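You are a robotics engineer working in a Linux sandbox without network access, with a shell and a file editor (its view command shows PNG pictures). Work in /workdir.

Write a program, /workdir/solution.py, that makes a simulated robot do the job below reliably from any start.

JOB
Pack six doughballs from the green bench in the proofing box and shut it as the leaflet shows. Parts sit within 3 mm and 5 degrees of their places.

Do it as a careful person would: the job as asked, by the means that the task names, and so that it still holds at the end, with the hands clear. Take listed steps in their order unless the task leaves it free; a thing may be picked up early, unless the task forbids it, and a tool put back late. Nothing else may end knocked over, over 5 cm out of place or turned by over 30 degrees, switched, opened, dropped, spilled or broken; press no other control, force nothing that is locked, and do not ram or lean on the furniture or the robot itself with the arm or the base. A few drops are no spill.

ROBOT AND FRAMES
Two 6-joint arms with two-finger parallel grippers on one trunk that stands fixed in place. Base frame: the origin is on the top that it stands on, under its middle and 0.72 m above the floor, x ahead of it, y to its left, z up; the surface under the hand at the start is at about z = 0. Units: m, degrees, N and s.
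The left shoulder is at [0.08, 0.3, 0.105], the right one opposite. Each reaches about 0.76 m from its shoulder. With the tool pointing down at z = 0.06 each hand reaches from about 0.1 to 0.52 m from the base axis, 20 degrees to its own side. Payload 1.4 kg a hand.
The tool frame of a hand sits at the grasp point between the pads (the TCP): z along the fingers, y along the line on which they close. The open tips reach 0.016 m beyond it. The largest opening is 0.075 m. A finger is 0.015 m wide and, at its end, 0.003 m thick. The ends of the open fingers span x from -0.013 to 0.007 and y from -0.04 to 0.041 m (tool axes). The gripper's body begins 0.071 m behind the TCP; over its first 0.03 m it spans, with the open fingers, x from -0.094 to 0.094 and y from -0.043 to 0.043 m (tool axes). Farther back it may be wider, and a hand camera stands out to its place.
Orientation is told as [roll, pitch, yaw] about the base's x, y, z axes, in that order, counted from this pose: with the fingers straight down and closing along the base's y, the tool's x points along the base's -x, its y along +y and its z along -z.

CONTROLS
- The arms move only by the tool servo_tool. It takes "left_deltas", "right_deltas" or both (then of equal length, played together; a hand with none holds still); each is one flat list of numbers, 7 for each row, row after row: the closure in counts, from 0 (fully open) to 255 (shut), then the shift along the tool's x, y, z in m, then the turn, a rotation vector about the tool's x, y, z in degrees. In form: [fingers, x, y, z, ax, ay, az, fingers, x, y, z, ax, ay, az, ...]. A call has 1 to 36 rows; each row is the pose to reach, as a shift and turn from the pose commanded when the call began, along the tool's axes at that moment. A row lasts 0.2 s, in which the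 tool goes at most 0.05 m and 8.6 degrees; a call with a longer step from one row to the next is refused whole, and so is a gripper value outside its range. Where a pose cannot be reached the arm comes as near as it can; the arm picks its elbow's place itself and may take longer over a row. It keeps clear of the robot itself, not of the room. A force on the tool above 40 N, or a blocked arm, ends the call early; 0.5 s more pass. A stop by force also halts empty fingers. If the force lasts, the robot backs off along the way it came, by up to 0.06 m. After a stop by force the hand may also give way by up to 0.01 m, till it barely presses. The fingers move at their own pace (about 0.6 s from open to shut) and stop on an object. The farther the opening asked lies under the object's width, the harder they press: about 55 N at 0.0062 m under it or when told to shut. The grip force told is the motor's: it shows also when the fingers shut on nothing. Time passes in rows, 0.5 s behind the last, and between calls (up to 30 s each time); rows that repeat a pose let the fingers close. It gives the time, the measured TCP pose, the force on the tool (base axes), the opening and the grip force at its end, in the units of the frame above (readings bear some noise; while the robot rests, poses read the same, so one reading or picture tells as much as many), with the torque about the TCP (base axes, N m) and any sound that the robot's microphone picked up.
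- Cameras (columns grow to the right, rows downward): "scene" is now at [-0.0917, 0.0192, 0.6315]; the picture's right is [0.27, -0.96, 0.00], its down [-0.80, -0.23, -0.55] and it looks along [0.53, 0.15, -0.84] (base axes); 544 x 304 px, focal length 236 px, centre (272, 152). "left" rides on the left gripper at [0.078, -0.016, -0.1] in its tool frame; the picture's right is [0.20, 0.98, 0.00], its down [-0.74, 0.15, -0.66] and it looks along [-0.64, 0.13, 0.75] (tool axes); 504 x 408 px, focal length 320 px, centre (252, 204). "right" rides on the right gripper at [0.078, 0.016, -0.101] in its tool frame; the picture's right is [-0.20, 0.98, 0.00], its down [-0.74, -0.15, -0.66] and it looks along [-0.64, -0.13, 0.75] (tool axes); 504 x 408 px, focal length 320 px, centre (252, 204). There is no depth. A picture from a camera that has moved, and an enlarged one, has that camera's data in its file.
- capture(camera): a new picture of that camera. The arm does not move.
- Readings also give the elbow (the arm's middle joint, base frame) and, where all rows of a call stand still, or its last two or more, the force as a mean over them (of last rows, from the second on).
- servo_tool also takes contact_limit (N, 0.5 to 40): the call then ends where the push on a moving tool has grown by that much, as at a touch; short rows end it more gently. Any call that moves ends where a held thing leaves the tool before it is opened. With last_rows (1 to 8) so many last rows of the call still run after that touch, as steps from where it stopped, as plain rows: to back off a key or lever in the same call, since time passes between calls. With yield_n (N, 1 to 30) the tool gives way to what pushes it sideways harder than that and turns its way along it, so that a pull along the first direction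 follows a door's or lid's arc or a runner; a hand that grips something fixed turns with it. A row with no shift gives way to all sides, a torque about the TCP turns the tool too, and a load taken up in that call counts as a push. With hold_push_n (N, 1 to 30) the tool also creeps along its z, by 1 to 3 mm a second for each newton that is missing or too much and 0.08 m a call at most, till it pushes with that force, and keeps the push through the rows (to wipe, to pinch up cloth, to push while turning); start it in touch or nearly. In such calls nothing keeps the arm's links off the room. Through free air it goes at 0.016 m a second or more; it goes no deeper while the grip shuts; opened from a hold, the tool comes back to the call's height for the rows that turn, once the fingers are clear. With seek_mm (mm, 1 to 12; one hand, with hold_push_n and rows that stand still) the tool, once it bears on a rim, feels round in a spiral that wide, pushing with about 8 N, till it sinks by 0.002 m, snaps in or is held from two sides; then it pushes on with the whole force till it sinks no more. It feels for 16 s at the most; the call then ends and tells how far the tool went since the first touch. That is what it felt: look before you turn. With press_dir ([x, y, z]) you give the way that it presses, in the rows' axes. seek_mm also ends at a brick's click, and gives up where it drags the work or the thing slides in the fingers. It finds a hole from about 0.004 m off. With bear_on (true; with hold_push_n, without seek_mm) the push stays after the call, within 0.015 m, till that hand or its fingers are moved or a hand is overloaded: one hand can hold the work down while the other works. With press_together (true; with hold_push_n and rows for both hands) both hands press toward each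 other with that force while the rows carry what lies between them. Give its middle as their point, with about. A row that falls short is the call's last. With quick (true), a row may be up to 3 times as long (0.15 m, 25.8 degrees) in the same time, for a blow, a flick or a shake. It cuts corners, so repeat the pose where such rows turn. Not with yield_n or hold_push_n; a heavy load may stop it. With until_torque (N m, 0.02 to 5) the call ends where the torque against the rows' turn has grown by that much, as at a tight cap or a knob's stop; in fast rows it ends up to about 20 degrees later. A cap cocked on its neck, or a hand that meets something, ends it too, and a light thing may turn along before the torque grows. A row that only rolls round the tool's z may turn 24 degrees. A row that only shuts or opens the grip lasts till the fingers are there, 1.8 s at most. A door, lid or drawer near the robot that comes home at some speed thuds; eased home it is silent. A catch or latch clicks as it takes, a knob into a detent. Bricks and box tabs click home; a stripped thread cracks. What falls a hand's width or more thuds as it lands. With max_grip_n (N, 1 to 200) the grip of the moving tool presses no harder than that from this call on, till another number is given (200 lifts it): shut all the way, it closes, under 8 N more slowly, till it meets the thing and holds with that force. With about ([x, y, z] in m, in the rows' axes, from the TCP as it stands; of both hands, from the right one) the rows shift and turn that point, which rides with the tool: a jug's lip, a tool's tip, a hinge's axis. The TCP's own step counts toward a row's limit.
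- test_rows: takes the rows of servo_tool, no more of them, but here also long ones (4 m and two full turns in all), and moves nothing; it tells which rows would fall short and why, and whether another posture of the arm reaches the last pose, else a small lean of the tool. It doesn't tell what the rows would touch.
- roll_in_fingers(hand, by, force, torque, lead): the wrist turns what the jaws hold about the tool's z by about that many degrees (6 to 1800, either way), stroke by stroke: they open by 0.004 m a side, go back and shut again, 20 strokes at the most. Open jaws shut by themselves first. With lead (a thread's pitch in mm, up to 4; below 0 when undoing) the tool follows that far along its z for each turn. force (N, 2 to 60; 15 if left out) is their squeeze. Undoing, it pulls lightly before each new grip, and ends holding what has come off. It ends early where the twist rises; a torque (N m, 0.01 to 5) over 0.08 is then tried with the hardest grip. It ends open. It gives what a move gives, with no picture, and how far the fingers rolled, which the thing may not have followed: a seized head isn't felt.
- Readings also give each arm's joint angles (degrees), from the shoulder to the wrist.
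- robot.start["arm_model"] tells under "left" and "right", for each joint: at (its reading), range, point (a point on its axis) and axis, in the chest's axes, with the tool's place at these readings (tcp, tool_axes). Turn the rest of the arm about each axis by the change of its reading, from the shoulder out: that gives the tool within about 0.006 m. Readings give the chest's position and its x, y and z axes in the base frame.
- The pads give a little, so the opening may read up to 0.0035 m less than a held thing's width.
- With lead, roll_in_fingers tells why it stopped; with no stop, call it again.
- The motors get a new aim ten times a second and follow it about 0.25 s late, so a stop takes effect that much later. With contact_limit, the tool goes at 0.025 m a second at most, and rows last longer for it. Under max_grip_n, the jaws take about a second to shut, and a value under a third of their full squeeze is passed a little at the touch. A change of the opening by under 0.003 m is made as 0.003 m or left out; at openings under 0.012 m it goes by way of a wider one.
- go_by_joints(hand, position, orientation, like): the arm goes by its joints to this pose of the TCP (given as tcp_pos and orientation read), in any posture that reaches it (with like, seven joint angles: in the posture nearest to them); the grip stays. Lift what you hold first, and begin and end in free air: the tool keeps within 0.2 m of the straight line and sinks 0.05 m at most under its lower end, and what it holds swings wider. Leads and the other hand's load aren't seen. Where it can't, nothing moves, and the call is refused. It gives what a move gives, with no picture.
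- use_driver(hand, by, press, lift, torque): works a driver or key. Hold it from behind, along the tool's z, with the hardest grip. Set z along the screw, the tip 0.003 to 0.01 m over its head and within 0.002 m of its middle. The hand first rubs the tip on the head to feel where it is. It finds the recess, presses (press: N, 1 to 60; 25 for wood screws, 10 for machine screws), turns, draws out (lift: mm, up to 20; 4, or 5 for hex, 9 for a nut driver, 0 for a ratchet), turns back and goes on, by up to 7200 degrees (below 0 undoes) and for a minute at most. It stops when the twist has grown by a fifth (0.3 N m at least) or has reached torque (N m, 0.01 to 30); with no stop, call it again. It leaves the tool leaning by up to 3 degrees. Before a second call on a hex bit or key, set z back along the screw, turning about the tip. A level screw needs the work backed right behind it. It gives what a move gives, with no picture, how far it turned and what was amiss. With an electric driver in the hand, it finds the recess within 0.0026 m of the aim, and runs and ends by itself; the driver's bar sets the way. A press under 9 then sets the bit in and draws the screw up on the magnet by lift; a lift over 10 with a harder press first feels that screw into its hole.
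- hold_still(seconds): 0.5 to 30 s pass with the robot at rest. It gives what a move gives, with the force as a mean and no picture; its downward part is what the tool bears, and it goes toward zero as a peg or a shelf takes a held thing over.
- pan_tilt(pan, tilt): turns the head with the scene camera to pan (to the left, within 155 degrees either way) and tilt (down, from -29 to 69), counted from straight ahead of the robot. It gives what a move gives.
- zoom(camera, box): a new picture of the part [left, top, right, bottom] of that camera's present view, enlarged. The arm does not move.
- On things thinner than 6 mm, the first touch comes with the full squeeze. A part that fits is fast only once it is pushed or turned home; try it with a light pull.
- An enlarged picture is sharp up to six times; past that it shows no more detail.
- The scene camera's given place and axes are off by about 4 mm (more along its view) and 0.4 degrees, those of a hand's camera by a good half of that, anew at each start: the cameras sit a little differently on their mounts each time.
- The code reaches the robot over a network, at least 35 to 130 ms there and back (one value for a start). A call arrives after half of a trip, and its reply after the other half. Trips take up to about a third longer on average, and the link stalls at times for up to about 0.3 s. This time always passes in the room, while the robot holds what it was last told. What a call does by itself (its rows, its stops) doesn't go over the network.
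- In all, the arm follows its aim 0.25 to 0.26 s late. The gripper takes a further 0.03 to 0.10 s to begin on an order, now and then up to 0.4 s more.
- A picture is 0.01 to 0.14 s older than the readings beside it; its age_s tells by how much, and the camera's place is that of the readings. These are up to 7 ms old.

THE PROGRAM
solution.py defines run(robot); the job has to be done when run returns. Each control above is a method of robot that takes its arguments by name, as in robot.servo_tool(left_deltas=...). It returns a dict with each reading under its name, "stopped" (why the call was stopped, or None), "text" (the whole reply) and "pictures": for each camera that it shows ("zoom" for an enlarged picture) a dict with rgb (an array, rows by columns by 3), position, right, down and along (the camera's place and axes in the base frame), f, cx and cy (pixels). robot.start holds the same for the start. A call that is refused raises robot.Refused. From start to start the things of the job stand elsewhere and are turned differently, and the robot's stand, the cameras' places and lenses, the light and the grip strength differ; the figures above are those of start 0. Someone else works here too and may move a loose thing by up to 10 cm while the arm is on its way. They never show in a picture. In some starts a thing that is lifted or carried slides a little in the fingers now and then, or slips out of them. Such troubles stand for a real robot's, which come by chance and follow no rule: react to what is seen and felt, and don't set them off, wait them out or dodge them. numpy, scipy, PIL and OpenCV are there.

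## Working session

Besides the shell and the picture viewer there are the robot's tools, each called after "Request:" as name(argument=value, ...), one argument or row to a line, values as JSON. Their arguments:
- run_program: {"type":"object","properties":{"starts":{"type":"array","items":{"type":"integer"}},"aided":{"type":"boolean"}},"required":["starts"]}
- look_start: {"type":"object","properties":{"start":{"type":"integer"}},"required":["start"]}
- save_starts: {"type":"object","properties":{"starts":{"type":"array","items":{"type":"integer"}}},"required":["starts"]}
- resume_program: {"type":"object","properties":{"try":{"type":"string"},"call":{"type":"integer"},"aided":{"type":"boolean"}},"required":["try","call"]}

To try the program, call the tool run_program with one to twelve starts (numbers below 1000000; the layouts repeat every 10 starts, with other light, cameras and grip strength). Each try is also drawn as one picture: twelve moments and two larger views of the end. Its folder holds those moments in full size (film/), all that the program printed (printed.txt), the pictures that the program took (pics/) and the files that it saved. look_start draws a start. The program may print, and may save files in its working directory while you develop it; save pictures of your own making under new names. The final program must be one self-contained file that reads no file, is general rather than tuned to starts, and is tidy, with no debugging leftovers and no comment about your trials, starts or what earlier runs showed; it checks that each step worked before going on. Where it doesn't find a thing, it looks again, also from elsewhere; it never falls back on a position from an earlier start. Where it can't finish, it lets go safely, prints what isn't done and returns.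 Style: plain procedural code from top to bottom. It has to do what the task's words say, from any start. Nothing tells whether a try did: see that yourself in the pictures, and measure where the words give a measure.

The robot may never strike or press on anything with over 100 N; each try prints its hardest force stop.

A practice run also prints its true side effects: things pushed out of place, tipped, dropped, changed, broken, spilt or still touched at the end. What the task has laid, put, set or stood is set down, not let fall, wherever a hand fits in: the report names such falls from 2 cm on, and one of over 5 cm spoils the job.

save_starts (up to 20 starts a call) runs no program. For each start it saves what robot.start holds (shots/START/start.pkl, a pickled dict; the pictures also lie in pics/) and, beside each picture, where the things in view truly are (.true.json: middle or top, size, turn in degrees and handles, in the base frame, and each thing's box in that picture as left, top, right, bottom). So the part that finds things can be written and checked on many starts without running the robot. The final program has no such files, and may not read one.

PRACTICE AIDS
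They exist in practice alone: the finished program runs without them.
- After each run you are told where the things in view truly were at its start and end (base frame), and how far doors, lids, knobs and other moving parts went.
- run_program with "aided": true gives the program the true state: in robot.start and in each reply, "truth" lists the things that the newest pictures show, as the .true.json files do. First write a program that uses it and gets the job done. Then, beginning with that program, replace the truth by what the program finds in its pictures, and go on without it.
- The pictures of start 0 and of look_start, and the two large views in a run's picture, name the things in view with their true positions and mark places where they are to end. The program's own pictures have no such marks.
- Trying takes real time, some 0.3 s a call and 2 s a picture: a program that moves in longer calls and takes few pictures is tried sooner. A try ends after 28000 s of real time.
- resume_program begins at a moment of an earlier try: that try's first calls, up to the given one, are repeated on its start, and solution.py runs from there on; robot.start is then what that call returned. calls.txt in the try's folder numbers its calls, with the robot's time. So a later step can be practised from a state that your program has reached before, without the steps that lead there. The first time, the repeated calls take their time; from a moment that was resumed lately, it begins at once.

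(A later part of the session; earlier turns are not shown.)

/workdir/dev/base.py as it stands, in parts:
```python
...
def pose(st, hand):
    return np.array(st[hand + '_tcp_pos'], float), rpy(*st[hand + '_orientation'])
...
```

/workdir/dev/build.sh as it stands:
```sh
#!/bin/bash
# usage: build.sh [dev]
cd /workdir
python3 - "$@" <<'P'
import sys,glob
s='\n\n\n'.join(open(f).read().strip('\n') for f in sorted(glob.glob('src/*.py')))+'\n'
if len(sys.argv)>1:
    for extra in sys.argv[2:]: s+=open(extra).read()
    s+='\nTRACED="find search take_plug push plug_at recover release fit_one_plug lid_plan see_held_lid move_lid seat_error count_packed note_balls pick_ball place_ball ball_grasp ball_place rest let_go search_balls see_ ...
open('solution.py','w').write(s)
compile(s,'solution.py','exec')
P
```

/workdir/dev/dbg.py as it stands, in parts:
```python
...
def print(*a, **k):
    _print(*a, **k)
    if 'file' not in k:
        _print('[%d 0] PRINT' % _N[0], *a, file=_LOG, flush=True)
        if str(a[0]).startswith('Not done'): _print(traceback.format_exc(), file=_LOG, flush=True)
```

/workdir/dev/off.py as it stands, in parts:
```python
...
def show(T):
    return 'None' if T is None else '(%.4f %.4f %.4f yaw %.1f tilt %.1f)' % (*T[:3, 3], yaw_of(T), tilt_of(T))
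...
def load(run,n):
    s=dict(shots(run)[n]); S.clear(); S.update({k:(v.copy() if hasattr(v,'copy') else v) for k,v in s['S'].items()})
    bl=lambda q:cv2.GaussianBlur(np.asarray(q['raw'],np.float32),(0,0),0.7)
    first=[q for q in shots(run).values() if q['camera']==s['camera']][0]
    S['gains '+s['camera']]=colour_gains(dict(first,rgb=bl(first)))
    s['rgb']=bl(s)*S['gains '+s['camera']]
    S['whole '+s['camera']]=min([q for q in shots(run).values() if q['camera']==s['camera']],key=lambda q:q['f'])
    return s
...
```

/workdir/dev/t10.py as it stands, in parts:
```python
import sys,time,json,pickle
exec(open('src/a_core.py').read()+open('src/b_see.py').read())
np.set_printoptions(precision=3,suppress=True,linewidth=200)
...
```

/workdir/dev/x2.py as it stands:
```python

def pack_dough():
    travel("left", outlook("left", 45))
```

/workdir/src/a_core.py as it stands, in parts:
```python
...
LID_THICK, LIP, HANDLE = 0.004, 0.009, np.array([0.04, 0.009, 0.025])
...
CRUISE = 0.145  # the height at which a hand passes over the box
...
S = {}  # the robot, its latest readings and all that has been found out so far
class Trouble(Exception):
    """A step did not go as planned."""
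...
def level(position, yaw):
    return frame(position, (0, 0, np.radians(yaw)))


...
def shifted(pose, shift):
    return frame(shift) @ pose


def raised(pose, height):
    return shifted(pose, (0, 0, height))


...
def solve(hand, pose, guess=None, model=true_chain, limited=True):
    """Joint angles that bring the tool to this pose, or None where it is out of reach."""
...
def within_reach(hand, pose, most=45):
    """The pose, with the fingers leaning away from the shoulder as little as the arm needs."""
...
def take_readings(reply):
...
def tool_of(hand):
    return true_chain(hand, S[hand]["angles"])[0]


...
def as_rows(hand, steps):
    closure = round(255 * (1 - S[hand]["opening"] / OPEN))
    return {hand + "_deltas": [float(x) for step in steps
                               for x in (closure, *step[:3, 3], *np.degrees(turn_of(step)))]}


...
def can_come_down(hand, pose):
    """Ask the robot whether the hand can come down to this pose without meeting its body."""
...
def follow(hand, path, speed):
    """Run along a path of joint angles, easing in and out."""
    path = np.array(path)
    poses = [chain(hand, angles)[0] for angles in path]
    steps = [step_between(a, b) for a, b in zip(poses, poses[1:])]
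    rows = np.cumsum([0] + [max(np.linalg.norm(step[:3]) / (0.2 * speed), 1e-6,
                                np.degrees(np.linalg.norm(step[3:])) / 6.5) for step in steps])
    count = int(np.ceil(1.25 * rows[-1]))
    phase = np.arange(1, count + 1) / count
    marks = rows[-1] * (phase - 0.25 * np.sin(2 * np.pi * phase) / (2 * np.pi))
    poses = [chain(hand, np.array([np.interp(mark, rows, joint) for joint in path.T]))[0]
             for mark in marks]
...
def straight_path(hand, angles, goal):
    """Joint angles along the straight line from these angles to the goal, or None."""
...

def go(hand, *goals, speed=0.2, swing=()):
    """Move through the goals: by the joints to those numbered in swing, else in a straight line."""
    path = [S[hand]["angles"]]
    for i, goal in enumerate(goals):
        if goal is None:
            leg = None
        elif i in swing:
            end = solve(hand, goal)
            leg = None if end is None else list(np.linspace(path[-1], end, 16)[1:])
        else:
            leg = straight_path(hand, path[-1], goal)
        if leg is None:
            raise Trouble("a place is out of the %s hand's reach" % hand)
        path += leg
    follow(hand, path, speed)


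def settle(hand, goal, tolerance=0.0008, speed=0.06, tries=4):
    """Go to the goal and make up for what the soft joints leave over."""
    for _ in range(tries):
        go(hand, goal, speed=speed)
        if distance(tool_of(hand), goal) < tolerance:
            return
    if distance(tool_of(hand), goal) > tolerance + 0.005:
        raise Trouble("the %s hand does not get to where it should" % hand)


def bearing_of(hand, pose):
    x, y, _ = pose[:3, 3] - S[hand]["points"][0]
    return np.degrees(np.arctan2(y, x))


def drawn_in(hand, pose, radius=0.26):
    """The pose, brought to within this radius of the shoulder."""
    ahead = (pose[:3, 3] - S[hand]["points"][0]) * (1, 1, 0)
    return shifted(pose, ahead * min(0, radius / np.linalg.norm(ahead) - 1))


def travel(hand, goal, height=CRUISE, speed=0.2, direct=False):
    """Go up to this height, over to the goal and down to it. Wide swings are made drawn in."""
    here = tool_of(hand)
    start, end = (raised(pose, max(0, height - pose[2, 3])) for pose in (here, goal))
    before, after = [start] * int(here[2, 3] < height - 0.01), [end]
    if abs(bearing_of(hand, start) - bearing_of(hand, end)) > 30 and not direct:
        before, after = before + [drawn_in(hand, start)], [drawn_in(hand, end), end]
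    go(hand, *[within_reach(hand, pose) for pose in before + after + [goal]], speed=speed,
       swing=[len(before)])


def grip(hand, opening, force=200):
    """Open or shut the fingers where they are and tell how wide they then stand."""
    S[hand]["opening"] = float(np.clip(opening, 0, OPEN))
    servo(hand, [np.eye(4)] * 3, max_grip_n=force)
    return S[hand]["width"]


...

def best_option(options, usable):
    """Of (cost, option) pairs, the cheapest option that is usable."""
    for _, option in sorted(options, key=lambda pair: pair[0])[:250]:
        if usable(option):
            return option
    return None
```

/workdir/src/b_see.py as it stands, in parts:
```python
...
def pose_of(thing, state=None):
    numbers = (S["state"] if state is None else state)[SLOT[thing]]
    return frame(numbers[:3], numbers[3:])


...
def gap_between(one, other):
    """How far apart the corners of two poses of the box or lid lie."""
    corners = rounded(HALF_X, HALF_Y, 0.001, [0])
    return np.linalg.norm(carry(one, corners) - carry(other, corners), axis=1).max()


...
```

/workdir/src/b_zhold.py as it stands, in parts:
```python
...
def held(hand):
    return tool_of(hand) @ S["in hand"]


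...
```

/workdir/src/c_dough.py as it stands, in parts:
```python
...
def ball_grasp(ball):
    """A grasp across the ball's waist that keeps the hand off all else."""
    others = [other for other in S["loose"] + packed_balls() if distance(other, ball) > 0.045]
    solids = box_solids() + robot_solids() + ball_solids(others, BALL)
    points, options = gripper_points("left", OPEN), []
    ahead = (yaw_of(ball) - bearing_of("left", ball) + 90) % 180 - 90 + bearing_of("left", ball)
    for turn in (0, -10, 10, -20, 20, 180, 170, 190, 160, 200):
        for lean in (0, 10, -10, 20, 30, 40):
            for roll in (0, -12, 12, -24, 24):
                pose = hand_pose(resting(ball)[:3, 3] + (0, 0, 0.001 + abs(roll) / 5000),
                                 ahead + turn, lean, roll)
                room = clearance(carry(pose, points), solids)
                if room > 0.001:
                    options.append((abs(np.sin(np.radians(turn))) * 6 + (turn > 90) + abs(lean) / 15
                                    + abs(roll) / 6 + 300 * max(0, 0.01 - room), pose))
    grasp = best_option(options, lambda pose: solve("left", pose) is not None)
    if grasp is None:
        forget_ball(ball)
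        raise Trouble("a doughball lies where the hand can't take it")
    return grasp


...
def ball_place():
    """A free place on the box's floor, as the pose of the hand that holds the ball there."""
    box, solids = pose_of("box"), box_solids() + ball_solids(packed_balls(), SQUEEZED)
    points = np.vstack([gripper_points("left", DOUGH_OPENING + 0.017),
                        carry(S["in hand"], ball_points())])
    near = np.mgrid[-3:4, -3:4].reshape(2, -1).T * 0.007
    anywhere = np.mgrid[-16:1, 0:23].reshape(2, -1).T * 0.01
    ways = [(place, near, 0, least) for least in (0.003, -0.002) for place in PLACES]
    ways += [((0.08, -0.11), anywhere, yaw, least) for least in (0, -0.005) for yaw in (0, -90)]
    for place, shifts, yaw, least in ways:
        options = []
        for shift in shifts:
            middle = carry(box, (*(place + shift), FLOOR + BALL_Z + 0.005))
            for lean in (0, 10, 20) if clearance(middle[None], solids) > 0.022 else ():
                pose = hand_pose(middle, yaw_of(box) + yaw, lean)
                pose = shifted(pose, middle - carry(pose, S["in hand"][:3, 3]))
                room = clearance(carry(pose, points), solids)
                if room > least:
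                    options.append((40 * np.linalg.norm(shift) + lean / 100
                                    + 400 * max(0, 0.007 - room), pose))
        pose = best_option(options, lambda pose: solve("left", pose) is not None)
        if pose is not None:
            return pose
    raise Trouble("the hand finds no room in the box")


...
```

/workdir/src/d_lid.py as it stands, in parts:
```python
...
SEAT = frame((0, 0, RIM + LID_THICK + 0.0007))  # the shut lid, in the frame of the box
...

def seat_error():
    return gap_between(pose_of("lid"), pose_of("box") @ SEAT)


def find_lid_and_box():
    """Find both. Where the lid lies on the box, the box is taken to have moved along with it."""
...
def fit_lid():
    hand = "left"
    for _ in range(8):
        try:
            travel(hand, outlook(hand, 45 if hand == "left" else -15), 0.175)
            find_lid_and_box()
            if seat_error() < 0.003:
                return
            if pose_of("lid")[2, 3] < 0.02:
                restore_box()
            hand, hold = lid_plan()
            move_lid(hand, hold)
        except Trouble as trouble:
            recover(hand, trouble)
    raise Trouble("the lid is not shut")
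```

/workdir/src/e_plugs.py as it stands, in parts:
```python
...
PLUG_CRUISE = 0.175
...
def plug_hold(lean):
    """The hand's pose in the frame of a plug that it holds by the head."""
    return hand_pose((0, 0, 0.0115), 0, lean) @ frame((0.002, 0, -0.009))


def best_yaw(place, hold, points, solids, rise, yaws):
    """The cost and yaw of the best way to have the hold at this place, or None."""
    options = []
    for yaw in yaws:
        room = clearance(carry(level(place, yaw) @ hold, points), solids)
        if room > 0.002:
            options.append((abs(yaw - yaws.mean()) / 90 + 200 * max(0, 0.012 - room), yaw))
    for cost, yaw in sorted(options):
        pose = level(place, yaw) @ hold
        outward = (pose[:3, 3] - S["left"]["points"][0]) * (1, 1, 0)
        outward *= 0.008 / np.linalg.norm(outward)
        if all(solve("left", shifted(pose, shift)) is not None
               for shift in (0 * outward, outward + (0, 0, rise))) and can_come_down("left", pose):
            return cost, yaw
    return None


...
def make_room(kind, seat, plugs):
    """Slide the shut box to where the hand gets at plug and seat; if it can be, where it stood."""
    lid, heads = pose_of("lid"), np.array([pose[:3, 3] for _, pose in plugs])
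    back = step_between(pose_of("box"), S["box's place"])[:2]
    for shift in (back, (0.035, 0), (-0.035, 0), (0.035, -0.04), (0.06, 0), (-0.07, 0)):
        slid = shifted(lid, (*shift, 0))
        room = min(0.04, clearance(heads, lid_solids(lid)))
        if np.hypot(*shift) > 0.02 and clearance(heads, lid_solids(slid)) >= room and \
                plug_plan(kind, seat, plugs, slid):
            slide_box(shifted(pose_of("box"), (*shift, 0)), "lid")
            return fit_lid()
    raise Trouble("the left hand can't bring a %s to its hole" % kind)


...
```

```bash
cd /workdir; f=runs/041_start1062/log.txt; n=$(grep -n "PRINT trying again, as a place" $f | head -1 | cut -d: -f1); sed -n "$((n-14)),$((n+1))p" $f | cut -c1-220; n=$(grep -n "PRINT trying again, as a doughball" $f | head -1 | cut -d: -f1); sed -n "$((n-16)),$((n+1))p" $f | cut -c1-220; echo; f=runs/041_start1077/log.txt;  n=$(grep -n "> slide_box" $f | tail -1 | cut -d: -f1); sed -n "$((n+14)),$((n+75))p" $f | grep -v "> find\|< find\|see_held\|> seat\|> rel\|< rel"| cut -c1-150
```

```text
[308 374.3] < find None (cpu 0.0)
[308 374.3] > plug_at bung [ 0.    -0.085  0.004]
[309 374.3]    fit scene f1085 edges (0.3254 0.0675 0.0991 yaw 1.0 tilt 0.1) n 23 share 0.33 step [ 0.  -0.   0.4 -0.   0.   0. ] sd [0.5 0.4 0.9 1.  1.  1. ]
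[309 374.3] < plug_at None (cpu 0.0)
[309 374.3] > search_plugs bung
[309 374.3] > find_plugs scene
[311 374.3]    fit scene f1082 edges (0.1685 0.0971 0.0257 yaw -0.0 tilt 0.1) n 62 share 0.89 step [ 0.1 -0.1 -0.3  0.  -0.1 -0. ] sd [0.4 0.2 1.  0.5 0.5 0.5]
[311 374.3] < find_plugs [[bung, (0.1685 0.0971 0.0257 yaw -0.0 tilt 0.1)]] (cpu 0.1)
[311 374.3] < search_plugs [[bung, (0.1685 0.0971 0.0257 yaw -0.0 tilt 0.1)]] (cpu 0.1)
[311 374.3] > plug_plan bung [ 0.    -0.085  0.004] (0.3239 0.1525 0.0945 yaw 1.0 tilt 0.1)
[319 374.3] < plug_plan [(0.1685 0.0971 0.0257 yaw -0.0 tilt 0.1), (-0.0062 0.0000 0.0183 yaw 180.0 tilt 150.0), 38.14691159146051, -41.20981030572071] (cpu 0.2)
[319 374.3] > take_plug bung (0.1685 0.0971 0.0257 yaw -0.0 tilt 0.1) (-0.0062 0.0000 0.0183 yaw 180.0 tilt 150.0) 38.14691159146051
[319 374.3] < take_plug RAISED Trouble("a place is out of the left hand's reach")
[319 374.3] > recover left
[319 0] PRINT trying again, as a place is out of the left hand's reach
[319 374.3] > let_go left
[111 157.6]   servo_tool left 15  [0.2138, 0.4556, 0.1423] [-1.2, -0.2, 44.5] F [1.4, 1.4, 0.3] w 0.075 0.0  
[111 161.2] > count_packed
[111 161.2] > find box
[112 161.2]    fit scene f634 box_edges (0.3823 0.1470 -0.0000 yaw -0.7 tilt 0.0) n 753 share 0.95 step [ 0.1  0.2 -0.1  0.  -0.  -0. ] sd [0.2 0.1 0.2 0.1 0.  0. ]
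[112 161.2] < find None (cpu 0.1)
[112 161.2] < count_packed 5 (cpu 0.3)
[112 161.2] > restore_box
[112 161.2] < restore_box None (cpu 0.0)
[113 161.2] > note_balls
[113 161.2] < note_balls [(0.2992 0.6115 0.0333 yaw 87.1 tilt 0.5)] (cpu 0.1)
[113 161.2] > pick_ball (0.3880 0.0600 0.0340 yaw -0.7 tilt 0.0)
[113 161.2] > ball_grasp (0.3880 0.0600 0.0340 yaw -0.7 tilt 0.0)
[113 161.2] < ball_grasp (0.3880 0.0600 0.0354 yaw 179.3 tilt 164.4) (cpu 0.4)
[114 161.2]   servo_tool left 17  [0.3853, 0.0596, 0.1043] [-13.7, -9.7, -1.9] F [0.2, 0.5, 1.4] w 0.075 0.0  
[115 166.2] < pick_ball RAISED Trouble('a doughball is not where it was')
[115 166.2] > recover left
[115 0] PRINT trying again, as a doughball is not where it was
[115 166.2] > let_go left

[257 326.9]   servo_tool left 3  [0.2773, 0.1647, 0.0921] [-2.2, -16.3, 1.3] F [0.3, 0.0, 1.1] w 0.0747 0.1  
[258 328.1]   servo_tool left 1  [0.278, 0.1653, 0.0929] [-2.3, -16.4, 1.4] F [-0.8, 1.0, -1.5] w 0.0747 0.0  
[259 328.9]   servo_tool left 1  [0.2764, 0.1654, 0.0941] [-2.0, -16.0, 1.2] F [-0.9, 0.8, -0.7] w 0.0747 0.1  
[260 329.7]   servo_tool left 3 {'max_grip_n': 200} [0.2765, 0.1649, 0.0942] [-2.2, -16.0, 1.3] F [-2.0, 0.7, 0.2] w 0.0599 52.8  {'left_mean force': 
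[260 331.1] < take_hold None (cpu 0.3)
[261 331.1]   servo_tool left 22  [0.326, 0.1856, 0.0931] [-1.3, -3.9, -4.4] F [-17.1, 2.1, -0.8] w 0.0599 52.7  
[262 336.2]   servo_tool left 12  [0.3934, 0.1722, 0.1011] [-1.3, -6.8, -4.9] F [-11.0, 2.6, -9.4] w 0.0599 53.1  
[263 339.2]   servo_tool left 3  [0.3906, 0.1729, 0.0963] [-1.4, -8.6, -4.9] F [1.3, -3.5, -9.9] w 0.0599 53.1  
[264 340.4]   servo_tool left 7  [0.3882, 0.172, 0.0958] [-1.9, -15.5, -4.8] F [6.8, -3.4, -4.8] w 0.0599 52.8  
[265 342.5]   servo_tool left 3  [0.3879, 0.1718, 0.0994] [-2.1, -16.2, -4.8] F [0.2, 0.0, -0.2] w 0.0747 0.1  {'left_mean force': [2.05, -0.87, -1.06
[266 343.9]   servo_tool left 3  [0.3894, 0.173, 0.1389] [-2.1, -16.5, -4.7] F [-1.3, 0.4, -0.9] w 0.0747 0.2  
[267 345.2]   servo_tool left 14  [0.212, 0.4537, 0.1463] [-0.2, -2.3, 47.0] F [0.8, -0.1, 0.4] w 0.0747 0.1  
[267 348.6] < slide_box None (cpu 0.4)
[268 348.6]   servo_tool left 3  [0.2069, 0.4517, 0.1423] [-1.0, -0.9, 46.9] F [-0.7, -1.6, -1.5] w 0.0747 0.0  
[269 349.9]    fit scene f818 lid_edges (0.5247 0.1590 0.0955 yaw -7.1 tilt 0.0) n 440 share 1.00 step [-2.  -1.2  0.1  0.   0.  -0.5] sd [0.4 0.1 0.4
[270 349.9]    fit scene f713 box_edges (0.5272 0.1593 -0.0004 yaw -7.3 tilt 0.0) n 152 share 1.00 step [ 1.3 -1.3 -0.3 -0.   0.  -0.5] sd [0.5 0.2 0.
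[270 349.9] < seat_error 0.003362883030391819 (cpu 0.0)
[270 349.9] > lid_plan
[270 349.9] < lid_plan [left, (0.0000 0.0000 0.0205 yaw 180.0 tilt 150.0)] (cpu 0.0)
[270 349.9] > move_lid left (0.0000 0.0000 0.0205 yaw 180.0 tilt 150.0)
[270 349.9] > take_hold left lid (0.0000 0.0000 0.0205 yaw 180.0 tilt 150.0) 0.018
[271 349.9]   servo_tool left 20  [0.5313, 0.1561, 0.1922] [-2.6, -32.6, -4.2] F [-5.2, 1.3, -2.5] w 0.0548 0.1  
[272 354.9]    fit scene f808 lid_edges (0.5247 0.1591 0.0958 yaw -7.1 tilt 0.0) n 333 share 0.98 step [-0.   0.   0.1 -0.   0.  -0. ] sd [0.4 0.1 0.3
[273 354.9]    fit left f320 lid_edges (0.5247 0.1604 0.0938 yaw -6.8 tilt 0.3) n 194 share 0.97 step [-0.   1.3 -1.9  0.1  0.3  0.3] sd [0.3 0.1 0.2 
[274 354.9]   servo_tool left 1  [0.5248, 0.1566, 0.1628] [-2.0, -31.0, -4.7] F [-3.0, 0.2, -2.2] w 0.0548 0.0  
[275 356.1]    fit scene f808 lid_edges (0.5247 0.1594 0.0953 yaw -7.1 tilt 0.0) n 298 share 0.99 step [ 0.  -0.   0.  -0.   0.  -0.1] sd [0.3 0.1 0.3
[276 356.1]    fit left f320 lid_edges (0.5246 0.1581 0.0958 yaw -7.2 tilt 0.1) n 193 share 0.93 step [-0.1 -1.3  0.5 -0.1 -0.1 -0.1] sd [0.2 0.1 0.2 
[277 356.1]   servo_tool left 3  [0.5258, 0.1551, 0.1409] [-2.3, -31.4, -4.7] F [4.7, -1.6, 1.7] w 0.0548 0.1  
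[278 357.7]   servo_tool left 1  [0.5268, 0.1543, 0.1434] [-2.5, -32.1, -4.7] F [-2.2, 0.5, -1.7] w 0.0548 0.1  
[279 358.5]   servo_tool left 3  [0.5261, 0.1553, 0.1183] [-2.4, -32.1, -4.6] F [4.3, -0.8, 0.5] w 0.0548 0.1  
[280 359.7]   servo_tool left 3 {'max_grip_n': 200} [0.526, 0.1553, 0.1179] [-2.6, -31.9, -4.5] F [-2.1, 1.7, 0.1] w 0.0178 52.9  {'left_mean force': 
[280 361.4] < take_hold None (cpu 0.3)
[281 361.4]   servo_tool left 2  [0.5233, 0.1567, 0.1454] [-2.3, -30.9, -4.7] F [-5.3, 1.3, -5.3] w 0.0178 53.1  
[282 362.4]    fit scene f808 lid_edges (0.5210 0.1605 0.1233 yaw -7.2 tilt 1.2) n 239 share 0.93 step [-0.6 -0.1  0.2 -0.   0.1 -0. ] sd [0.8 0.1 0.7
[283 362.4]    fit scene f717 box_edges (0.5270 0.1595 -0.0007 yaw -7.3 tilt 0.1) n 235 share 0.71 step [ 0.1  0.  -0.6 -0.  -0.1  0. ] sd [0.4 0.2 0.
[284 362.4]   servo_tool left 1  [0.5267, 0.1557, 0.145] [-2.6, -31.6, -4.5] F [-1.0, -0.4, -3.3] w 0.0178 53.6  
[285 363.8]    fit scene f808 lid_edges (0.5252 0.1593 0.1222 yaw -7.2 tilt 0.4) n 242 share 0.94 step [ 0.5 -0.1 -0.8  0.1 -0.  -0.1] sd [0.7 0.1 0.7
[286 363.8]    fit scene f717 box_edges (0.5271 0.1595 -0.0004 yaw -7.3 tilt 0.1) n 234 share 0.70 step [ 0.2 -0.  -0.3 -0.  -0.1 -0. ] sd [0.4 0.2 0.
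[287 363.8]   servo_tool left 1  [0.5284, 0.1552, 0.1295] [-2.5, -31.8, -4.5] F [4.9, -1.1, -2.2] w 0.0178 53.4  
[288 364.9]    fit scene f808 lid_edges (0.5268 0.1588 0.1064 yaw -7.2 tilt 0.3) n 243 share 0.92 step [-0.1 -0.1 -0.4 -0.2  0.1 -0.1] sd [0.7 0.1 0.6
[289 364.9]   servo_tool left 3  [0.5282, 0.1553, 0.1233] [-2.7, -32.7, -4.5] F [-0.5, -0.6, 3.6] w 0.0178 52.7  
```

```bash
cd /workdir; cat > dev/t42.py <<'E'
exec(open('/workdir/dev/off.py').read())
s=load('041_start1062',311)
goal=raised(level((0.1685,0.0971,0.0257),38.147)@plug_hold(30),0.045)
print(S['left']['limits'].T)
for h in (0,0.03,0.06,0.086):
    p=raised(goal,h); print(h,solve('left',p),solve('left',p,limited=False), show(within_reach('left',p)))
E
python3 dev/t42.py; grep -h "< seat_error" runs/0[1-4]*/log.txt | awk '{print $5}' | python3 -c "
import sys,numpy as np
A=np.array([float(x) for x in sys.stdin]); print(np.sort(A[A<0.03]*1000).round(1))"
```

```text
[[-145.  -85.   35.  -85.    5. -115.]
 [ 170.  115.  172.   85.  175.  115.]]
0 [ 73.2405  -3.2714 116.4128  78.1647 116.1502 113.7518] [ 73.2405  -3.2714 116.4128  78.1647 116.1502 113.7518] (0.1636 0.0933 0.0890 yaw -141.9 tilt 150.0)
0.03 None [ 73.2405  -3.8742 110.1195  85.0544 116.1502 113.7518] (0.1636 0.0933 0.1190 yaw -139.1 tilt 150.6)
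0.06 None [ 73.2405  -3.6918 103.1315  91.8612 116.1502 113.7518] None
0.086 None [ 73.2405  -2.9079  96.4415  97.774  116.1502 113.7518] None
[ 0.5  0.6  0.7  0.7  0.7  0.8  0.9  0.9  0.9  1.   1.   1.1  1.1  1.1
  1.1  1.1  1.2  1.3  1.3  1.3  1.4  1.4  1.4  1.4  1.4  1.4  1.4  1.6
  1.7  1.8  1.8  1.9  1.9  2.   2.1  2.2  2.2  2.5  3.4  3.6  4.   4.2
  4.3  9.7 11.4 11.7 13.5 14. ]
```

```bash
cd /workdir; grep "< seat_error 0.00[34]" runs/0[1-4]*/log.txt; python3 - <<'E'
def sub(p,a,b):
    s=open(p).read(); assert s.count(a)==1,(p,a,s.count(a)); open(p,'w').write(s.replace(a,b))
s=open('src/a_core.py').read()
a=s.index('def go(hand'); b=s.index('def settle(')
s=s[:a]+'''def path_through(hand, goals, swing=None):
    """Joint angles through the goals, or None. The legs are straight, but for the one to swing."""
    path = [S[hand]["angles"]]
    for i, goal in enumerate(goals):
        end = None if goal is None else solve(hand, goal, limited=i == swing)
        if end is None:
            return None
        leg = np.linspace(path[-1], end, 16)[1:] if i == swing else straight_path(hand, path[-1], goal)
        if leg is None:
            return None
        path += list(leg)
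    return path


def go(hand, *goals, speed=0.2):
    follow(hand, path_through(hand, goals), speed)


'''+s[b:]
s=s.replace('''        end = None if goal is None else solve(hand, goal, limited=i == swing)
        if end is None:
            return None
        leg = np.linspace(path[-1], end, 16)[1:] if i == swing else straight_path(hand, path[-1], goal)
        if leg is None:
            return None
        path += list(leg)
''','''        if goal is None:
            return None
        if i == swing:
            end = solve(hand, goal)
            leg = None if end is None else list(np.linspace(path[-1], end, 16)[1:])
        else:
            leg = straight_path(hand, path[-1], goal)
        if leg is None:
            return None
        path += leg
''')
s=s.replace('''    path = np.array(path)
    poses = [chain''','''    if path is None:
        raise Trouble("a place is out of the %s hand's reach" % hand)
    path = np.array(path)
    poses = [chain''')
a=s.index('def travel('); b=s.index('def grip(')
s=s[:a]+'''def route(hand, goal, height=CRUISE, direct=False):
    """The way up to this height, over to the goal and down to it. Wide swings are made drawn in."""
    here = tool_of(hand)
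    start, end = (raised(pose, max(0, height - pose[2, 3])) for pose in (here, goal))
    before, after = [start] * int(here[2, 3] < height - 0.01), [end]
    if abs(bearing_of(hand, start) - bearing_of(hand, end)) > 30 and not direct:
        before, after = before + [drawn_in(hand, start)], [drawn_in(hand, end), end]
    goals = [within_reach(hand, pose) for pose in before + after + [goal]]
    return path_through(hand, goals, len(before))


def can_reach(hand, pose, height=CRUISE):
    return solve(hand, pose) is not None and route(hand, pose, height) is not None


def travel(hand, goal, height=CRUISE, speed=0.2, direct=False):
    follow(hand, route(hand, goal, height, direct), speed)


'''+s[b:]
a=s.index('def best_option(')
s=s[:a]+'''def cheapest(options):
    """Of (cost, pose) pairs, the cheapest pose that the left hand can get to, or None."""
    poses = [pose for _, pose in sorted(options, key=lambda pair: pair[0])[:250]]
    return next((pose for pose in poses if can_reach("left", pose)), None)
'''
open('src/a_core.py','w').write(s)
sub('src/c_dough.py','grasp = best_option(options, lambda pose: solve("left", pose) is not None)','grasp = cheapest(options)')
sub('src/c_dough.py','pose = best_option(options, lambda pose: solve("left", pose) is not None)','pose = cheapest(options)')
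sub('src/e_plugs.py','''        if all(solve("left", shifted(pose, shift)) is not None
               for shift in (0 * outward, outward + (0, 0, rise))) and can_come_down("left", pose):
''','''        if solve("left", shifted(pose, outward + (0, 0, rise))) is not None and \\
                can_reach("left", pose, PLUG_CRUISE) and can_come_down("left", pose):
''')
E
grep -n "swing\|best_option" src/*.py
```

```text
runs/041_start1077/log.txt:[270 349.9] < seat_error 0.003362883030391819 (cpu 0.0)
runs/041_start1077/log.txt:[296 375.1] < seat_error 0.004218899779290599 (cpu 0.0)
runs/041_start1077/log.txt:[323 401.1] < seat_error 0.004265012092809288 (cpu 0.0)
runs/041_start1077/log.txt:[357 429.7] < seat_error 0.0036111111368505363 (cpu 0.0)
runs/041_start1077/log.txt:[443 511.0] < seat_error 0.003963599100757532 (cpu 0.0)
src/a_core.py:134:    arm["home swing"] = np.cross(arm["axes"], tool[:3, 3] - arm["points"]).T
src/a_core.py:162:    shift = errors[6:9] - arm["home swing"] @ errors[:6]
src/a_core.py:287:def path_through(hand, goals, swing=None):
src/a_core.py:288:    """Joint angles through the goals, or None. The legs are straight, but for the one to swing."""
src/a_core.py:293:        if i == swing:
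src/a_core.py:330:    """The way up to this height, over to the goal and down to it. Wide swings are made drawn in."""
```

```bash
cd /workdir; python3 - <<'E'
def sub(p,a,b):
    s=open(p).read(); assert s.count(a)==1,(p,a,s.count(a)); open(p,'w').write(s.replace(a,b))
sub('src/d_lid.py','''            if seat_error() < 0.003:
''','''            if gap_between(pose_of("lid"), pose_of("box") @ SEAT) < 0.6 * LIP:
''')
sub('src/d_lid.py','''def seat_error():
    return gap_between(pose_of("lid"), pose_of("box") @ SEAT)


''','')
sub('src/e_plugs.py','''            return fit_lid()
''','''            return
''')
sub('dev/build.sh','seat_error','gap_between')
E
cat > dev/x6.py <<'E'

# dev: drop the lid on its way
import random
_servo = servo
def servo(hand, steps, **options):
    if 'in hand' in S and S[hand]['opening'] == 0 and len(steps) >= 12 and not S.get('dropped'):
        S['dropped'] = True
        k = int(len(steps) * random.SystemRandom().uniform(*DROP))
        rows = as_rows(hand, steps[:k + 2])
        for i in range(k, len(rows[hand + '_deltas']) // 7): rows[hand + '_deltas'][7 * i] = 120
        take_readings(S['robot'].servo_tool(**rows))
        _servo(hand, [np.eye(4)] * 4)
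        print('dropped at', k, 'of', len(steps), hand, show(held(hand)))
        return dict(S['reply'], stopped='left the tool')
    return _servo(hand, steps, **options)
DROP = (0.25, 0.8)
def fit_pegs(): pass
def fit_bung(): pass
E
dev/build.sh dev dev/x2.py dev/x6.py
```

```text
(no output)
```

Request:
run_program(
  starts=[1000,1001,1002,1003,1004,1005,1007,1009],
)

```text
start 1000: the program ran to its end; ended at 58 s after 61 calls; force stops 0; side effects: none; picture: runs/042_start1000/film.png
truly, at the start (base frame, m): doughball middle [0.209, 0.512, 0.028]; proofing box top [0.41, 0.16, 0.004], turned -93.0 degrees; doughball middle [0.307, 0.624, 0.028]; doughball middle [0.307, 0.398, 0.028]; doughball middle [0.209, 0.624, 0.028]; proofing box middle [0.41, 0.16, 0.045], turned -93.0 degrees; proofing box lid middle [0.355, -0.183, 0.019], turned -87.0 degrees; vent bung middle [0.129, 0.093, 0.029], turned 161.0 degrees; locking peg middle [0.173, 0.215, 0.027], turned 161.0 degrees; locking peg middle [0.151, 0.154, 0.027], turned 161.0 degrees; red towel middle [0.299, -0.548, 0.022], its own corners [[0.256, -0.653, 0.026], [0.387, -0.613, 0.003], [0.309, -0.586, 0.06], [0.2, -0.44, 0.003]], 19% lying open; proofing leaflet middle [0.564, 0.54, 0.133], turned -90.0 degrees; peg block middle [0.151, 0.154, 0.013], turned 161.0 degrees
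truly, at the end (base frame, m): doughball middle [0.209, 0.512, 0.028]; doughball middle [0.307, 0.398, 0.028]; doughball middle [0.307, 0.51, 0.027]; doughball middle [0.209, 0.399, 0.028]; proofing box middle [0.41, 0.16, 0.045], turned -93.0 degrees; proofing box lid middle [0.409, 0.161, 0.101], turned -93.0 degrees; vent bung middle [0.129, 0.093, 0.029], turned 161.0 degrees; locking peg middle [0.173, 0.215, 0.027], turned 161.0 degrees; locking peg middle [0.151, 0.154, 0.027], turned 161.0 degrees; red towel middle [0.299, -0.548, 0.022], its own corners [[0.256, -0.653, 0.026], [0.387, -0.613, 0.003], [0.309, -0.586, 0.06], [0.2, -0.44, 0.003]], 19% lying open; peg block middle [0.151, 0.154, 0.013], turned 161.0 degrees; proofing leaflet middle [0.564, 0.54, 0.133], turned -90.0 degrees; fire grate middle [0.243, 0.852, 0.018], turned 0.0 degrees
dropped at 15 of 20 right (0.4021 0.1076 0.1459 yaw 28.4 tilt 1.7)
trying again, as the right hand was stopped: left the tool
Done: six doughballs are in the box; lid, pegs and bung are home.

start 1001: the program ran to its end; ended at 99 s after 103 calls; force stops 0; side effects: none; picture: runs/042_start1001/film.png
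truly, at the start (base frame, m): proofing box top [0.4, 0.17, 0.004], turned -90.0 degrees; doughball middle [0.307, 0.51, 0.027]; doughball middle [0.209, 0.512, 0.028]; doughball middle [0.307, 0.624, 0.028]; doughball middle [0.307, 0.398, 0.028]; doughball middle [0.209, 0.624, 0.028]; proofing box middle [0.4, 0.17, 0.045], turned -90.0 degrees; proofing box lid middle [0.405, -0.155, 0.019], turned -88.0 degrees; vent bung middle [0.161, 0.056, 0.029], turned 178.0 degrees; locking peg middle [0.165, 0.186, 0.027], turned 178.0 degrees; locking peg middle [0.163, 0.121, 0.027], turned 178.0 degrees; proofing leaflet middle [0.564, 0.54, 0.133], turned -90.0 degrees; red towel middle [0.299, -0.548, 0.022], its own corners [[0.256, -0.653, 0.026], [0.387, -0.613, 0.003], [0.309, -0.586, 0.06], [0.2, -0.44, 0.003]], 19% lying open; peg block middle [0.163, 0.121, 0.013], turned 178.0 degrees; filler stopper middle [0.475, -0.535, -0.158], turned 180.0 degrees; basil pot middle [0.575, -0.54, -0.122], turned -90.0 degrees
truly, at the end (base frame, m): doughball middle [0.209, 0.399, 0.028]; doughball middle [0.307, 0.51, 0.027]; doughball middle [0.209, 0.512, 0.028]; doughball middle [0.307, 0.398, 0.028]; proofing box middle [0.4, 0.17, 0.045], turned -90.0 degrees; proofing box lid middle [0.401, 0.17, 0.101], turned -90.0 degrees; vent bung middle [0.161, 0.056, 0.029], turned 178.0 degrees; locking peg middle [0.165, 0.186, 0.027], turned 178.0 degrees; locking peg middle [0.163, 0.121, 0.027], turned 178.0 degrees; red towel middle [0.299, -0.548, 0.022], its own corners [[0.256, -0.653, 0.026], [0.387, -0.613, 0.003], [0.309, -0.586, 0.06], [0.2, -0.44, 0.003]], 19% lying open; peg block middle [0.163, 0.121, 0.013], turned 178.0 degrees; proofing leaflet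 middle [0.564, 0.54, 0.133], turned -90.0 degrees; fire grate middle [0.243, 0.852, 0.018], turned 0.0 degrees
trying again, as the right hand was stopped: stopped in row 8 (right hand): the held thing left the tool; the commanded pose is now the measured one
dropped at 6 of 19 right (0.3942 -0.0329 0.1384 yaw 14.7 tilt 0.6)
trying again, as the right hand was stopped: left the tool
Done: six doughballs are in the box; lid, pegs and bung are home.

start 1002: the program ran to its end; ended at 87 s after 94 calls; force stops 0; side effects: none; picture: runs/042_start1002/film.png
truly, at the start (base frame, m): doughball middle [0.209, 0.512, 0.028]; proofing box top [0.387, 0.156, 0.004], turned -90.0 degrees; doughball middle [0.307, 0.624, 0.028]; doughball middle [0.307, 0.398, 0.028]; doughball middle [0.209, 0.624, 0.028]; proofing box middle [0.387, 0.156, 0.045], turned -90.0 degrees; proofing box lid middle [0.377, -0.205, 0.019], turned -77.0 degrees; vent bung middle [0.167, 0.099, 0.029], turned -174.0 degrees; locking peg middle [0.153, 0.228, 0.027], turned -174.0 degrees; locking peg middle [0.16, 0.163, 0.027], turned -174.0 degrees; proofing leaflet middle [0.522, 0.538, 0.133], turned -91.0 degrees; red towel middle [0.299, -0.548, 0.022], its own corners [[0.256, -0.653, 0.026], [0.387, -0.613, 0.003], [0.309, -0.586, 0.06], [0.2, -0.44, 0.003]], 19% lying open; peg block middle [0.16, 0.163, 0.013], turned -174.0 degrees
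truly, at the end (base frame, m): doughball middle [0.209, 0.512, 0.028]; doughball middle [0.307, 0.624, 0.028]; doughball middle [0.307, 0.51, 0.027]; doughball middle [0.307, 0.398, 0.028]; doughball middle [0.209, 0.399, 0.028]; proofing box middle [0.387, 0.156, 0.045], turned -90.0 degrees; proofing box lid middle [0.387, 0.156, 0.101], turned -90.0 degrees; vent bung middle [0.167, 0.099, 0.029], turned -174.0 degrees; locking peg middle [0.153, 0.228, 0.027], turned -174.0 degrees; locking peg middle [0.16, 0.163, 0.027], turned -174.0 degrees; red towel middle [0.299, -0.548, 0.022], its own corners [[0.256, -0.653, 0.026], [0.387, -0.613, 0.003], [0.309, -0.586, 0.06], [0.2, -0.44, 0.003]], 19% lying open; peg block middle [0.16, 0.163, 0.013], turned -174.0 degrees; proofing leaflet middle [0.522, 0.538, 0.133], turned -91.0 degrees; fire grate middle [0.243, 0.852, 0.018], turned 0.0 degrees
dropped at 9 of 21 right (0.3804 -0.0203 0.1402 yaw 25.1 tilt 1.1)
trying again, as the right hand was stopped: left the tool
Done: six doughballs are in the box; lid, pegs and bung are home.

start 1003: the program ran to its end; ended at 81 s after 90 calls; force stops 0; side effects: none; picture: runs/042_start1003/film.png
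truly, at the start (base frame, m): doughball middle [0.209, 0.512, 0.028]; proofing box top [0.404, 0.157, 0.004], turned -91.0 degrees; doughball middle [0.209, 0.624, 0.028]; doughball middle [0.307, 0.624, 0.028]; doughball middle [0.307, 0.51, 0.027]; doughball middle [0.307, 0.398, 0.028]; proofing box middle [0.404, 0.157, 0.045], turned -91.0 degrees; proofing box lid middle [0.375, -0.169, 0.019], turned -91.0 degrees; vent bung middle [0.146, 0.035, 0.029], turned 170.0 degrees; locking peg middle [0.169, 0.163, 0.027], turned 170.0 degrees; locking peg middle [0.158, 0.099, 0.027], turned 170.0 degrees; proofing leaflet middle [0.56, 0.536, 0.133], turned -89.0 degrees; red towel middle [0.299, -0.548, 0.022], its own corners [[0.256, -0.653, 0.026], [0.387, -0.613, 0.003], [0.309, -0.586, 0.06], [0.2, -0.44, 0.003]], 19% lying open; peg block middle [0.158, 0.099, 0.013], turned 170.0 degrees
truly, at the end (base frame, m): doughball middle [0.209, 0.512, 0.028]; doughball middle [0.209, 0.399, 0.028]; doughball middle [0.307, 0.51, 0.027]; doughball middle [0.307, 0.398, 0.028]; proofing box middle [0.404, 0.156, 0.045], turned -91.0 degrees; proofing box lid middle [0.403, 0.157, 0.101], turned -92.0 degrees; vent bung middle [0.146, 0.035, 0.029], turned 170.0 degrees; locking peg middle [0.169, 0.163, 0.027], turned 170.0 degrees; locking peg middle [0.158, 0.099, 0.027], turned 170.0 degrees; red towel middle [0.299, -0.548, 0.022], its own corners [[0.256, -0.653, 0.026], [0.387, -0.613, 0.003], [0.309, -0.586, 0.06], [0.2, -0.44, 0.003]], 19% lying open; proofing leaflet middle [0.56, 0.536, 0.133], turned -89.0 degrees; peg block middle [0.158, 0.099, 0.013], turned 170.0 degrees; fire grate middle [0.243, 0.852, 0.018], turned 0.0 degrees
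dropped at 9 of 19 right (0.3882 0.0192 0.1420 yaw 19.4 tilt 1.2)
trying again, as the right hand was stopped: left the tool
Done: six doughballs are in the box; lid, pegs and bung are home.

start 1004: the program ran to its end; ended at 80 s after 89 calls; force stops 0; side effects: none; picture: runs/042_start1004/film.png
truly, at the start (base frame, m): doughball middle [0.307, 0.398, 0.028]; proofing box top [0.397, 0.151, 0.004], turned -90.0 degrees; doughball middle [0.307, 0.624, 0.028]; doughball middle [0.209, 0.399, 0.028]; doughball middle [0.209, 0.512, 0.028]; doughball middle [0.209, 0.624, 0.028]; proofing box middle [0.397, 0.151, 0.045], turned -90.0 degrees; proofing box lid middle [0.336, -0.215, 0.019], turned -79.0 degrees; vent bung middle [0.175, 0.061, 0.029], turned -160.0 degrees; locking peg middle [0.132, 0.184, 0.027], turned -160.0 degrees; locking peg middle [0.154, 0.123, 0.027], turned -160.0 degrees; proofing leaflet middle [0.532, 0.54, 0.133], turned -91.0 degrees; red towel middle [0.299, -0.548, 0.022], its own corners [[0.256, -0.653, 0.026], [0.387, -0.613, 0.003], [0.309, -0.586, 0.06], [0.2, -0.44, 0.003]], 19% lying open; peg block middle [0.154, 0.123, 0.013], turned -160.0 degrees; basil pot middle [0.575, -0.54, -0.122], turned -90.0 degrees
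truly, at the end (base frame, m): doughball middle [0.307, 0.398, 0.028]; doughball middle [0.307, 0.51, 0.027]; doughball middle [0.209, 0.399, 0.028]; doughball middle [0.209, 0.512, 0.028]; proofing box middle [0.397, 0.151, 0.045], turned -90.0 degrees; proofing box lid middle [0.397, 0.151, 0.101], turned -90.0 degrees; vent bung middle [0.175, 0.061, 0.029], turned -160.0 degrees; locking peg middle [0.132, 0.184, 0.027], turned -160.0 degrees; locking peg middle [0.154, 0.123, 0.027], turned -160.0 degrees; red towel middle [0.299, -0.548, 0.022], its own corners [[0.256, -0.653, 0.026], [0.387, -0.613, 0.003], [0.309, -0.586, 0.06], [0.2, -0.44, 0.003]], 19% lying open; proofing leaflet middle [0.532, 0.54, 0.133], turned -91.0 degrees; peg block middle [0.154, 0.123, 0.013], turned -160.0 degrees; fire grate middle [0.243, 0.852, 0.018], turned 0.0 degrees
dropped at 13 of 22 right (0.3785 0.0379 0.1430 yaw 28.5 tilt 1.3)
trying again, as the right hand was stopped: left the tool
Done: six doughballs are in the box; lid, pegs and bung are home.

start 1005: the program ran to its end; ended at 76 s after 84 calls; force stops 0; side effects: none; picture: runs/042_start1005/film.png
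truly, at the start (base frame, m): doughball middle [0.307, 0.624, 0.028]; proofing box top [0.4, 0.17, 0.004], turned -90.0 degrees; doughball middle [0.209, 0.512, 0.028]; doughball middle [0.209, 0.624, 0.028]; doughball middle [0.307, 0.398, 0.028]; proofing box middle [0.4, 0.17, 0.045], turned -90.0 degrees; proofing box lid middle [0.387, -0.216, 0.019], turned -69.0 degrees; vent bung middle [0.158, 0.064, 0.029], turned 166.0 degrees; locking peg middle [0.189, 0.19, 0.027], turned 166.0 degrees; locking peg middle [0.173, 0.127, 0.027], turned 166.0 degrees; red towel middle [0.299, -0.548, 0.022], its own corners [[0.256, -0.653, 0.026], [0.387, -0.613, 0.003], [0.309, -0.586, 0.06], [0.2, -0.44, 0.003]], 19% lying open; proofing leaflet middle [0.564, 0.54, 0.133], turned -90.0 degrees; peg block middle [0.173, 0.127, 0.013], turned 166.0 degrees; filler stopper middle [0.475, -0.535, -0.158], turned 180.0 degrees; basil pot middle [0.575, -0.54, -0.122], turned -90.0 degrees
truly, at the end (base frame, m): doughball middle [0.209, 0.512, 0.028]; doughball middle [0.209, 0.399, 0.028]; doughball middle [0.307, 0.51, 0.027]; doughball middle [0.307, 0.398, 0.028]; proofing box middle [0.4, 0.17, 0.045], turned -90.0 degrees; proofing box lid middle [0.4, 0.17, 0.101], turned -90.0 degrees; vent bung middle [0.158, 0.064, 0.029], turned 166.0 degrees; locking peg middle [0.189, 0.19, 0.027], turned 166.0 degrees; locking peg middle [0.173, 0.127, 0.027], turned 166.0 degrees; red towel middle [0.299, -0.548, 0.022], its own corners [[0.256, -0.653, 0.026], [0.387, -0.613, 0.003], [0.309, -0.586, 0.06], [0.2, -0.44, 0.003]], 19% lying open; peg block middle [0.173, 0.127, 0.013], turned 166.0 degrees; proofing leaflet middle [0.564, 0.54, 0.133], turned -90.0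 degrees; fire grate middle [0.243, 0.852, 0.018], turned 0.0 degrees
dropped at 9 of 24 right (0.3907 -0.0516 0.1402 yaw 27.5 tilt 1.0)
trying again, as the right hand was stopped: left the tool
Done: six doughballs are in the box; lid, pegs and bung are home.

start 1007: the program ran to its end; ended at 72 s after 76 calls; force stops 0; side effects: none; picture: runs/042_start1007/film.png
truly, at the start (base frame, m): doughball middle [0.307, 0.51, 0.027]; proofing box top [0.428, 0.163, 0.004], turned -91.0 degrees; doughball middle [0.209, 0.512, 0.028]; doughball middle [0.307, 0.624, 0.028]; doughball middle [0.307, 0.398, 0.028]; doughball middle [0.209, 0.624, 0.028]; proofing box middle [0.428, 0.163, 0.045], turned -91.0 degrees; proofing box lid middle [0.348, -0.217, 0.019], turned -95.0 degrees; vent bung middle [0.163, 0.093, 0.029], turned 150.0 degrees; locking peg middle [0.229, 0.206, 0.027], turned 150.0 degrees; locking peg middle [0.196, 0.149, 0.027], turned 150.0 degrees; peg block middle [0.196, 0.149, 0.013], turned 150.0 degrees; proofing leaflet middle [0.564, 0.54, 0.133], turned -90.0 degrees; red towel middle [0.299, -0.548, 0.022], its own corners [[0.256, -0.653, 0.026], [0.387, -0.613, 0.003], [0.309, -0.586, 0.06], [0.2, -0.44, 0.003]], 19% lying open; filler stopper middle [0.475, -0.535, -0.158], turned 180.0 degrees; basil pot middle [0.575, -0.54, -0.122], turned -90.0 degrees
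truly, at the end (base frame, m): doughball middle [0.307, 0.51, 0.027]; doughball middle [0.209, 0.399, 0.028]; doughball middle [0.209, 0.512, 0.028]; doughball middle [0.307, 0.398, 0.028]; proofing box middle [0.428, 0.163, 0.045], turned -91.0 degrees; proofing box lid middle [0.428, 0.163, 0.101], turned -91.0 degrees; vent bung middle [0.163, 0.093, 0.029], turned 150.0 degrees; locking peg middle [0.229, 0.206, 0.027], turned 150.0 degrees; locking peg middle [0.196, 0.149, 0.027], turned 150.0 degrees; red towel middle [0.299, -0.548, 0.022], its own corners [[0.256, -0.653, 0.026], [0.387, -0.613, 0.003], [0.309, -0.586, 0.06], [0.2, -0.44, 0.003]], 19% lying open; peg block middle [0.196, 0.149, 0.013], turned 150.0 degrees; proofing leaflet middle [0.564, 0.54, 0.133], turned -90.0 degrees; fire grate middle [0.243, 0.852, 0.018], turned 0.0 degrees
trying again, as the right hand was stopped: stopped in row 6 (right hand): the held thing left the tool; the commanded pose is now the measured one
dropped at 17 of 23 right (0.4123 0.0871 0.1424 yaw 27.6 tilt 1.4)
trying again, as the right hand was stopped: left the tool
Done: six doughballs are in the box; lid, pegs and bung are home.

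start 1009: the program ran to its end; ended at 83 s after 88 calls; force stops 0; side effects: none; picture: runs/042_start1009/film.png
truly, at the start (base frame, m): proofing box top [0.415, 0.159, 0.004], turned -87.0 degrees; doughball middle [0.307, 0.624, 0.028]; doughball middle [0.209, 0.399, 0.028]; doughball middle [0.307, 0.398, 0.028]; doughball middle [0.209, 0.624, 0.028]; doughball middle [0.209, 0.512, 0.028]; proofing box middle [0.415, 0.159, 0.045], turned -87.0 degrees; proofing box lid middle [0.425, -0.214, 0.019], turned -78.0 degrees; vent bung middle [0.182, 0.123, 0.029], turned 171.0 degrees; locking peg middle [0.202, 0.252, 0.027], turned 171.0 degrees; locking peg middle [0.192, 0.187, 0.027], turned 171.0 degrees; peg block middle [0.192, 0.187, 0.013], turned 171.0 degrees; red towel middle [0.299, -0.548, 0.022], its own corners [[0.256, -0.653, 0.026], [0.387, -0.613, 0.003], [0.309, -0.586, 0.06], [0.2, -0.44, 0.003]], 19% lying open; proofing leaflet middle [0.564, 0.54, 0.133], turned -90.0 degrees; filler stopper middle [0.475, -0.535, -0.158], turned 180.0 degrees; basil pot middle [0.575, -0.54, -0.122], turned -90.0 degrees
truly, at the end (base frame, m): doughball middle [0.307, 0.51, 0.027]; doughball middle [0.209, 0.399, 0.028]; doughball middle [0.307, 0.398, 0.028]; doughball middle [0.209, 0.512, 0.028]; proofing box middle [0.415, 0.159, 0.045], turned -87.0 degrees; proofing box lid middle [0.415, 0.16, 0.101], turned -87.0 degrees; vent bung middle [0.182, 0.123, 0.029], turned 171.0 degrees; locking peg middle [0.202, 0.252, 0.027], turned 171.0 degrees; locking peg middle [0.192, 0.187, 0.027], turned 171.0 degrees; red towel middle [0.299, -0.548, 0.022], its own corners [[0.256, -0.653, 0.026], [0.387,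 -0.613, 0.003], [0.309, -0.586, 0.06], [0.2, -0.44, 0.003]], 19% lying open; peg block middle [0.192, 0.187, 0.013], turned 171.0 degrees; proofing leaflet middle [0.564, 0.54, 0.133], turned -90.0 degrees; fire grate middle [0.243, 0.852, 0.018], turned 0.0 degrees
dropped at 13 of 23 right (0.4183 0.0304 0.1420 yaw 30.2 tilt 1.6)
trying again, as the right hand was stopped: left the tool
Done: six doughballs are in the box; lid, pegs and bung are home.
```

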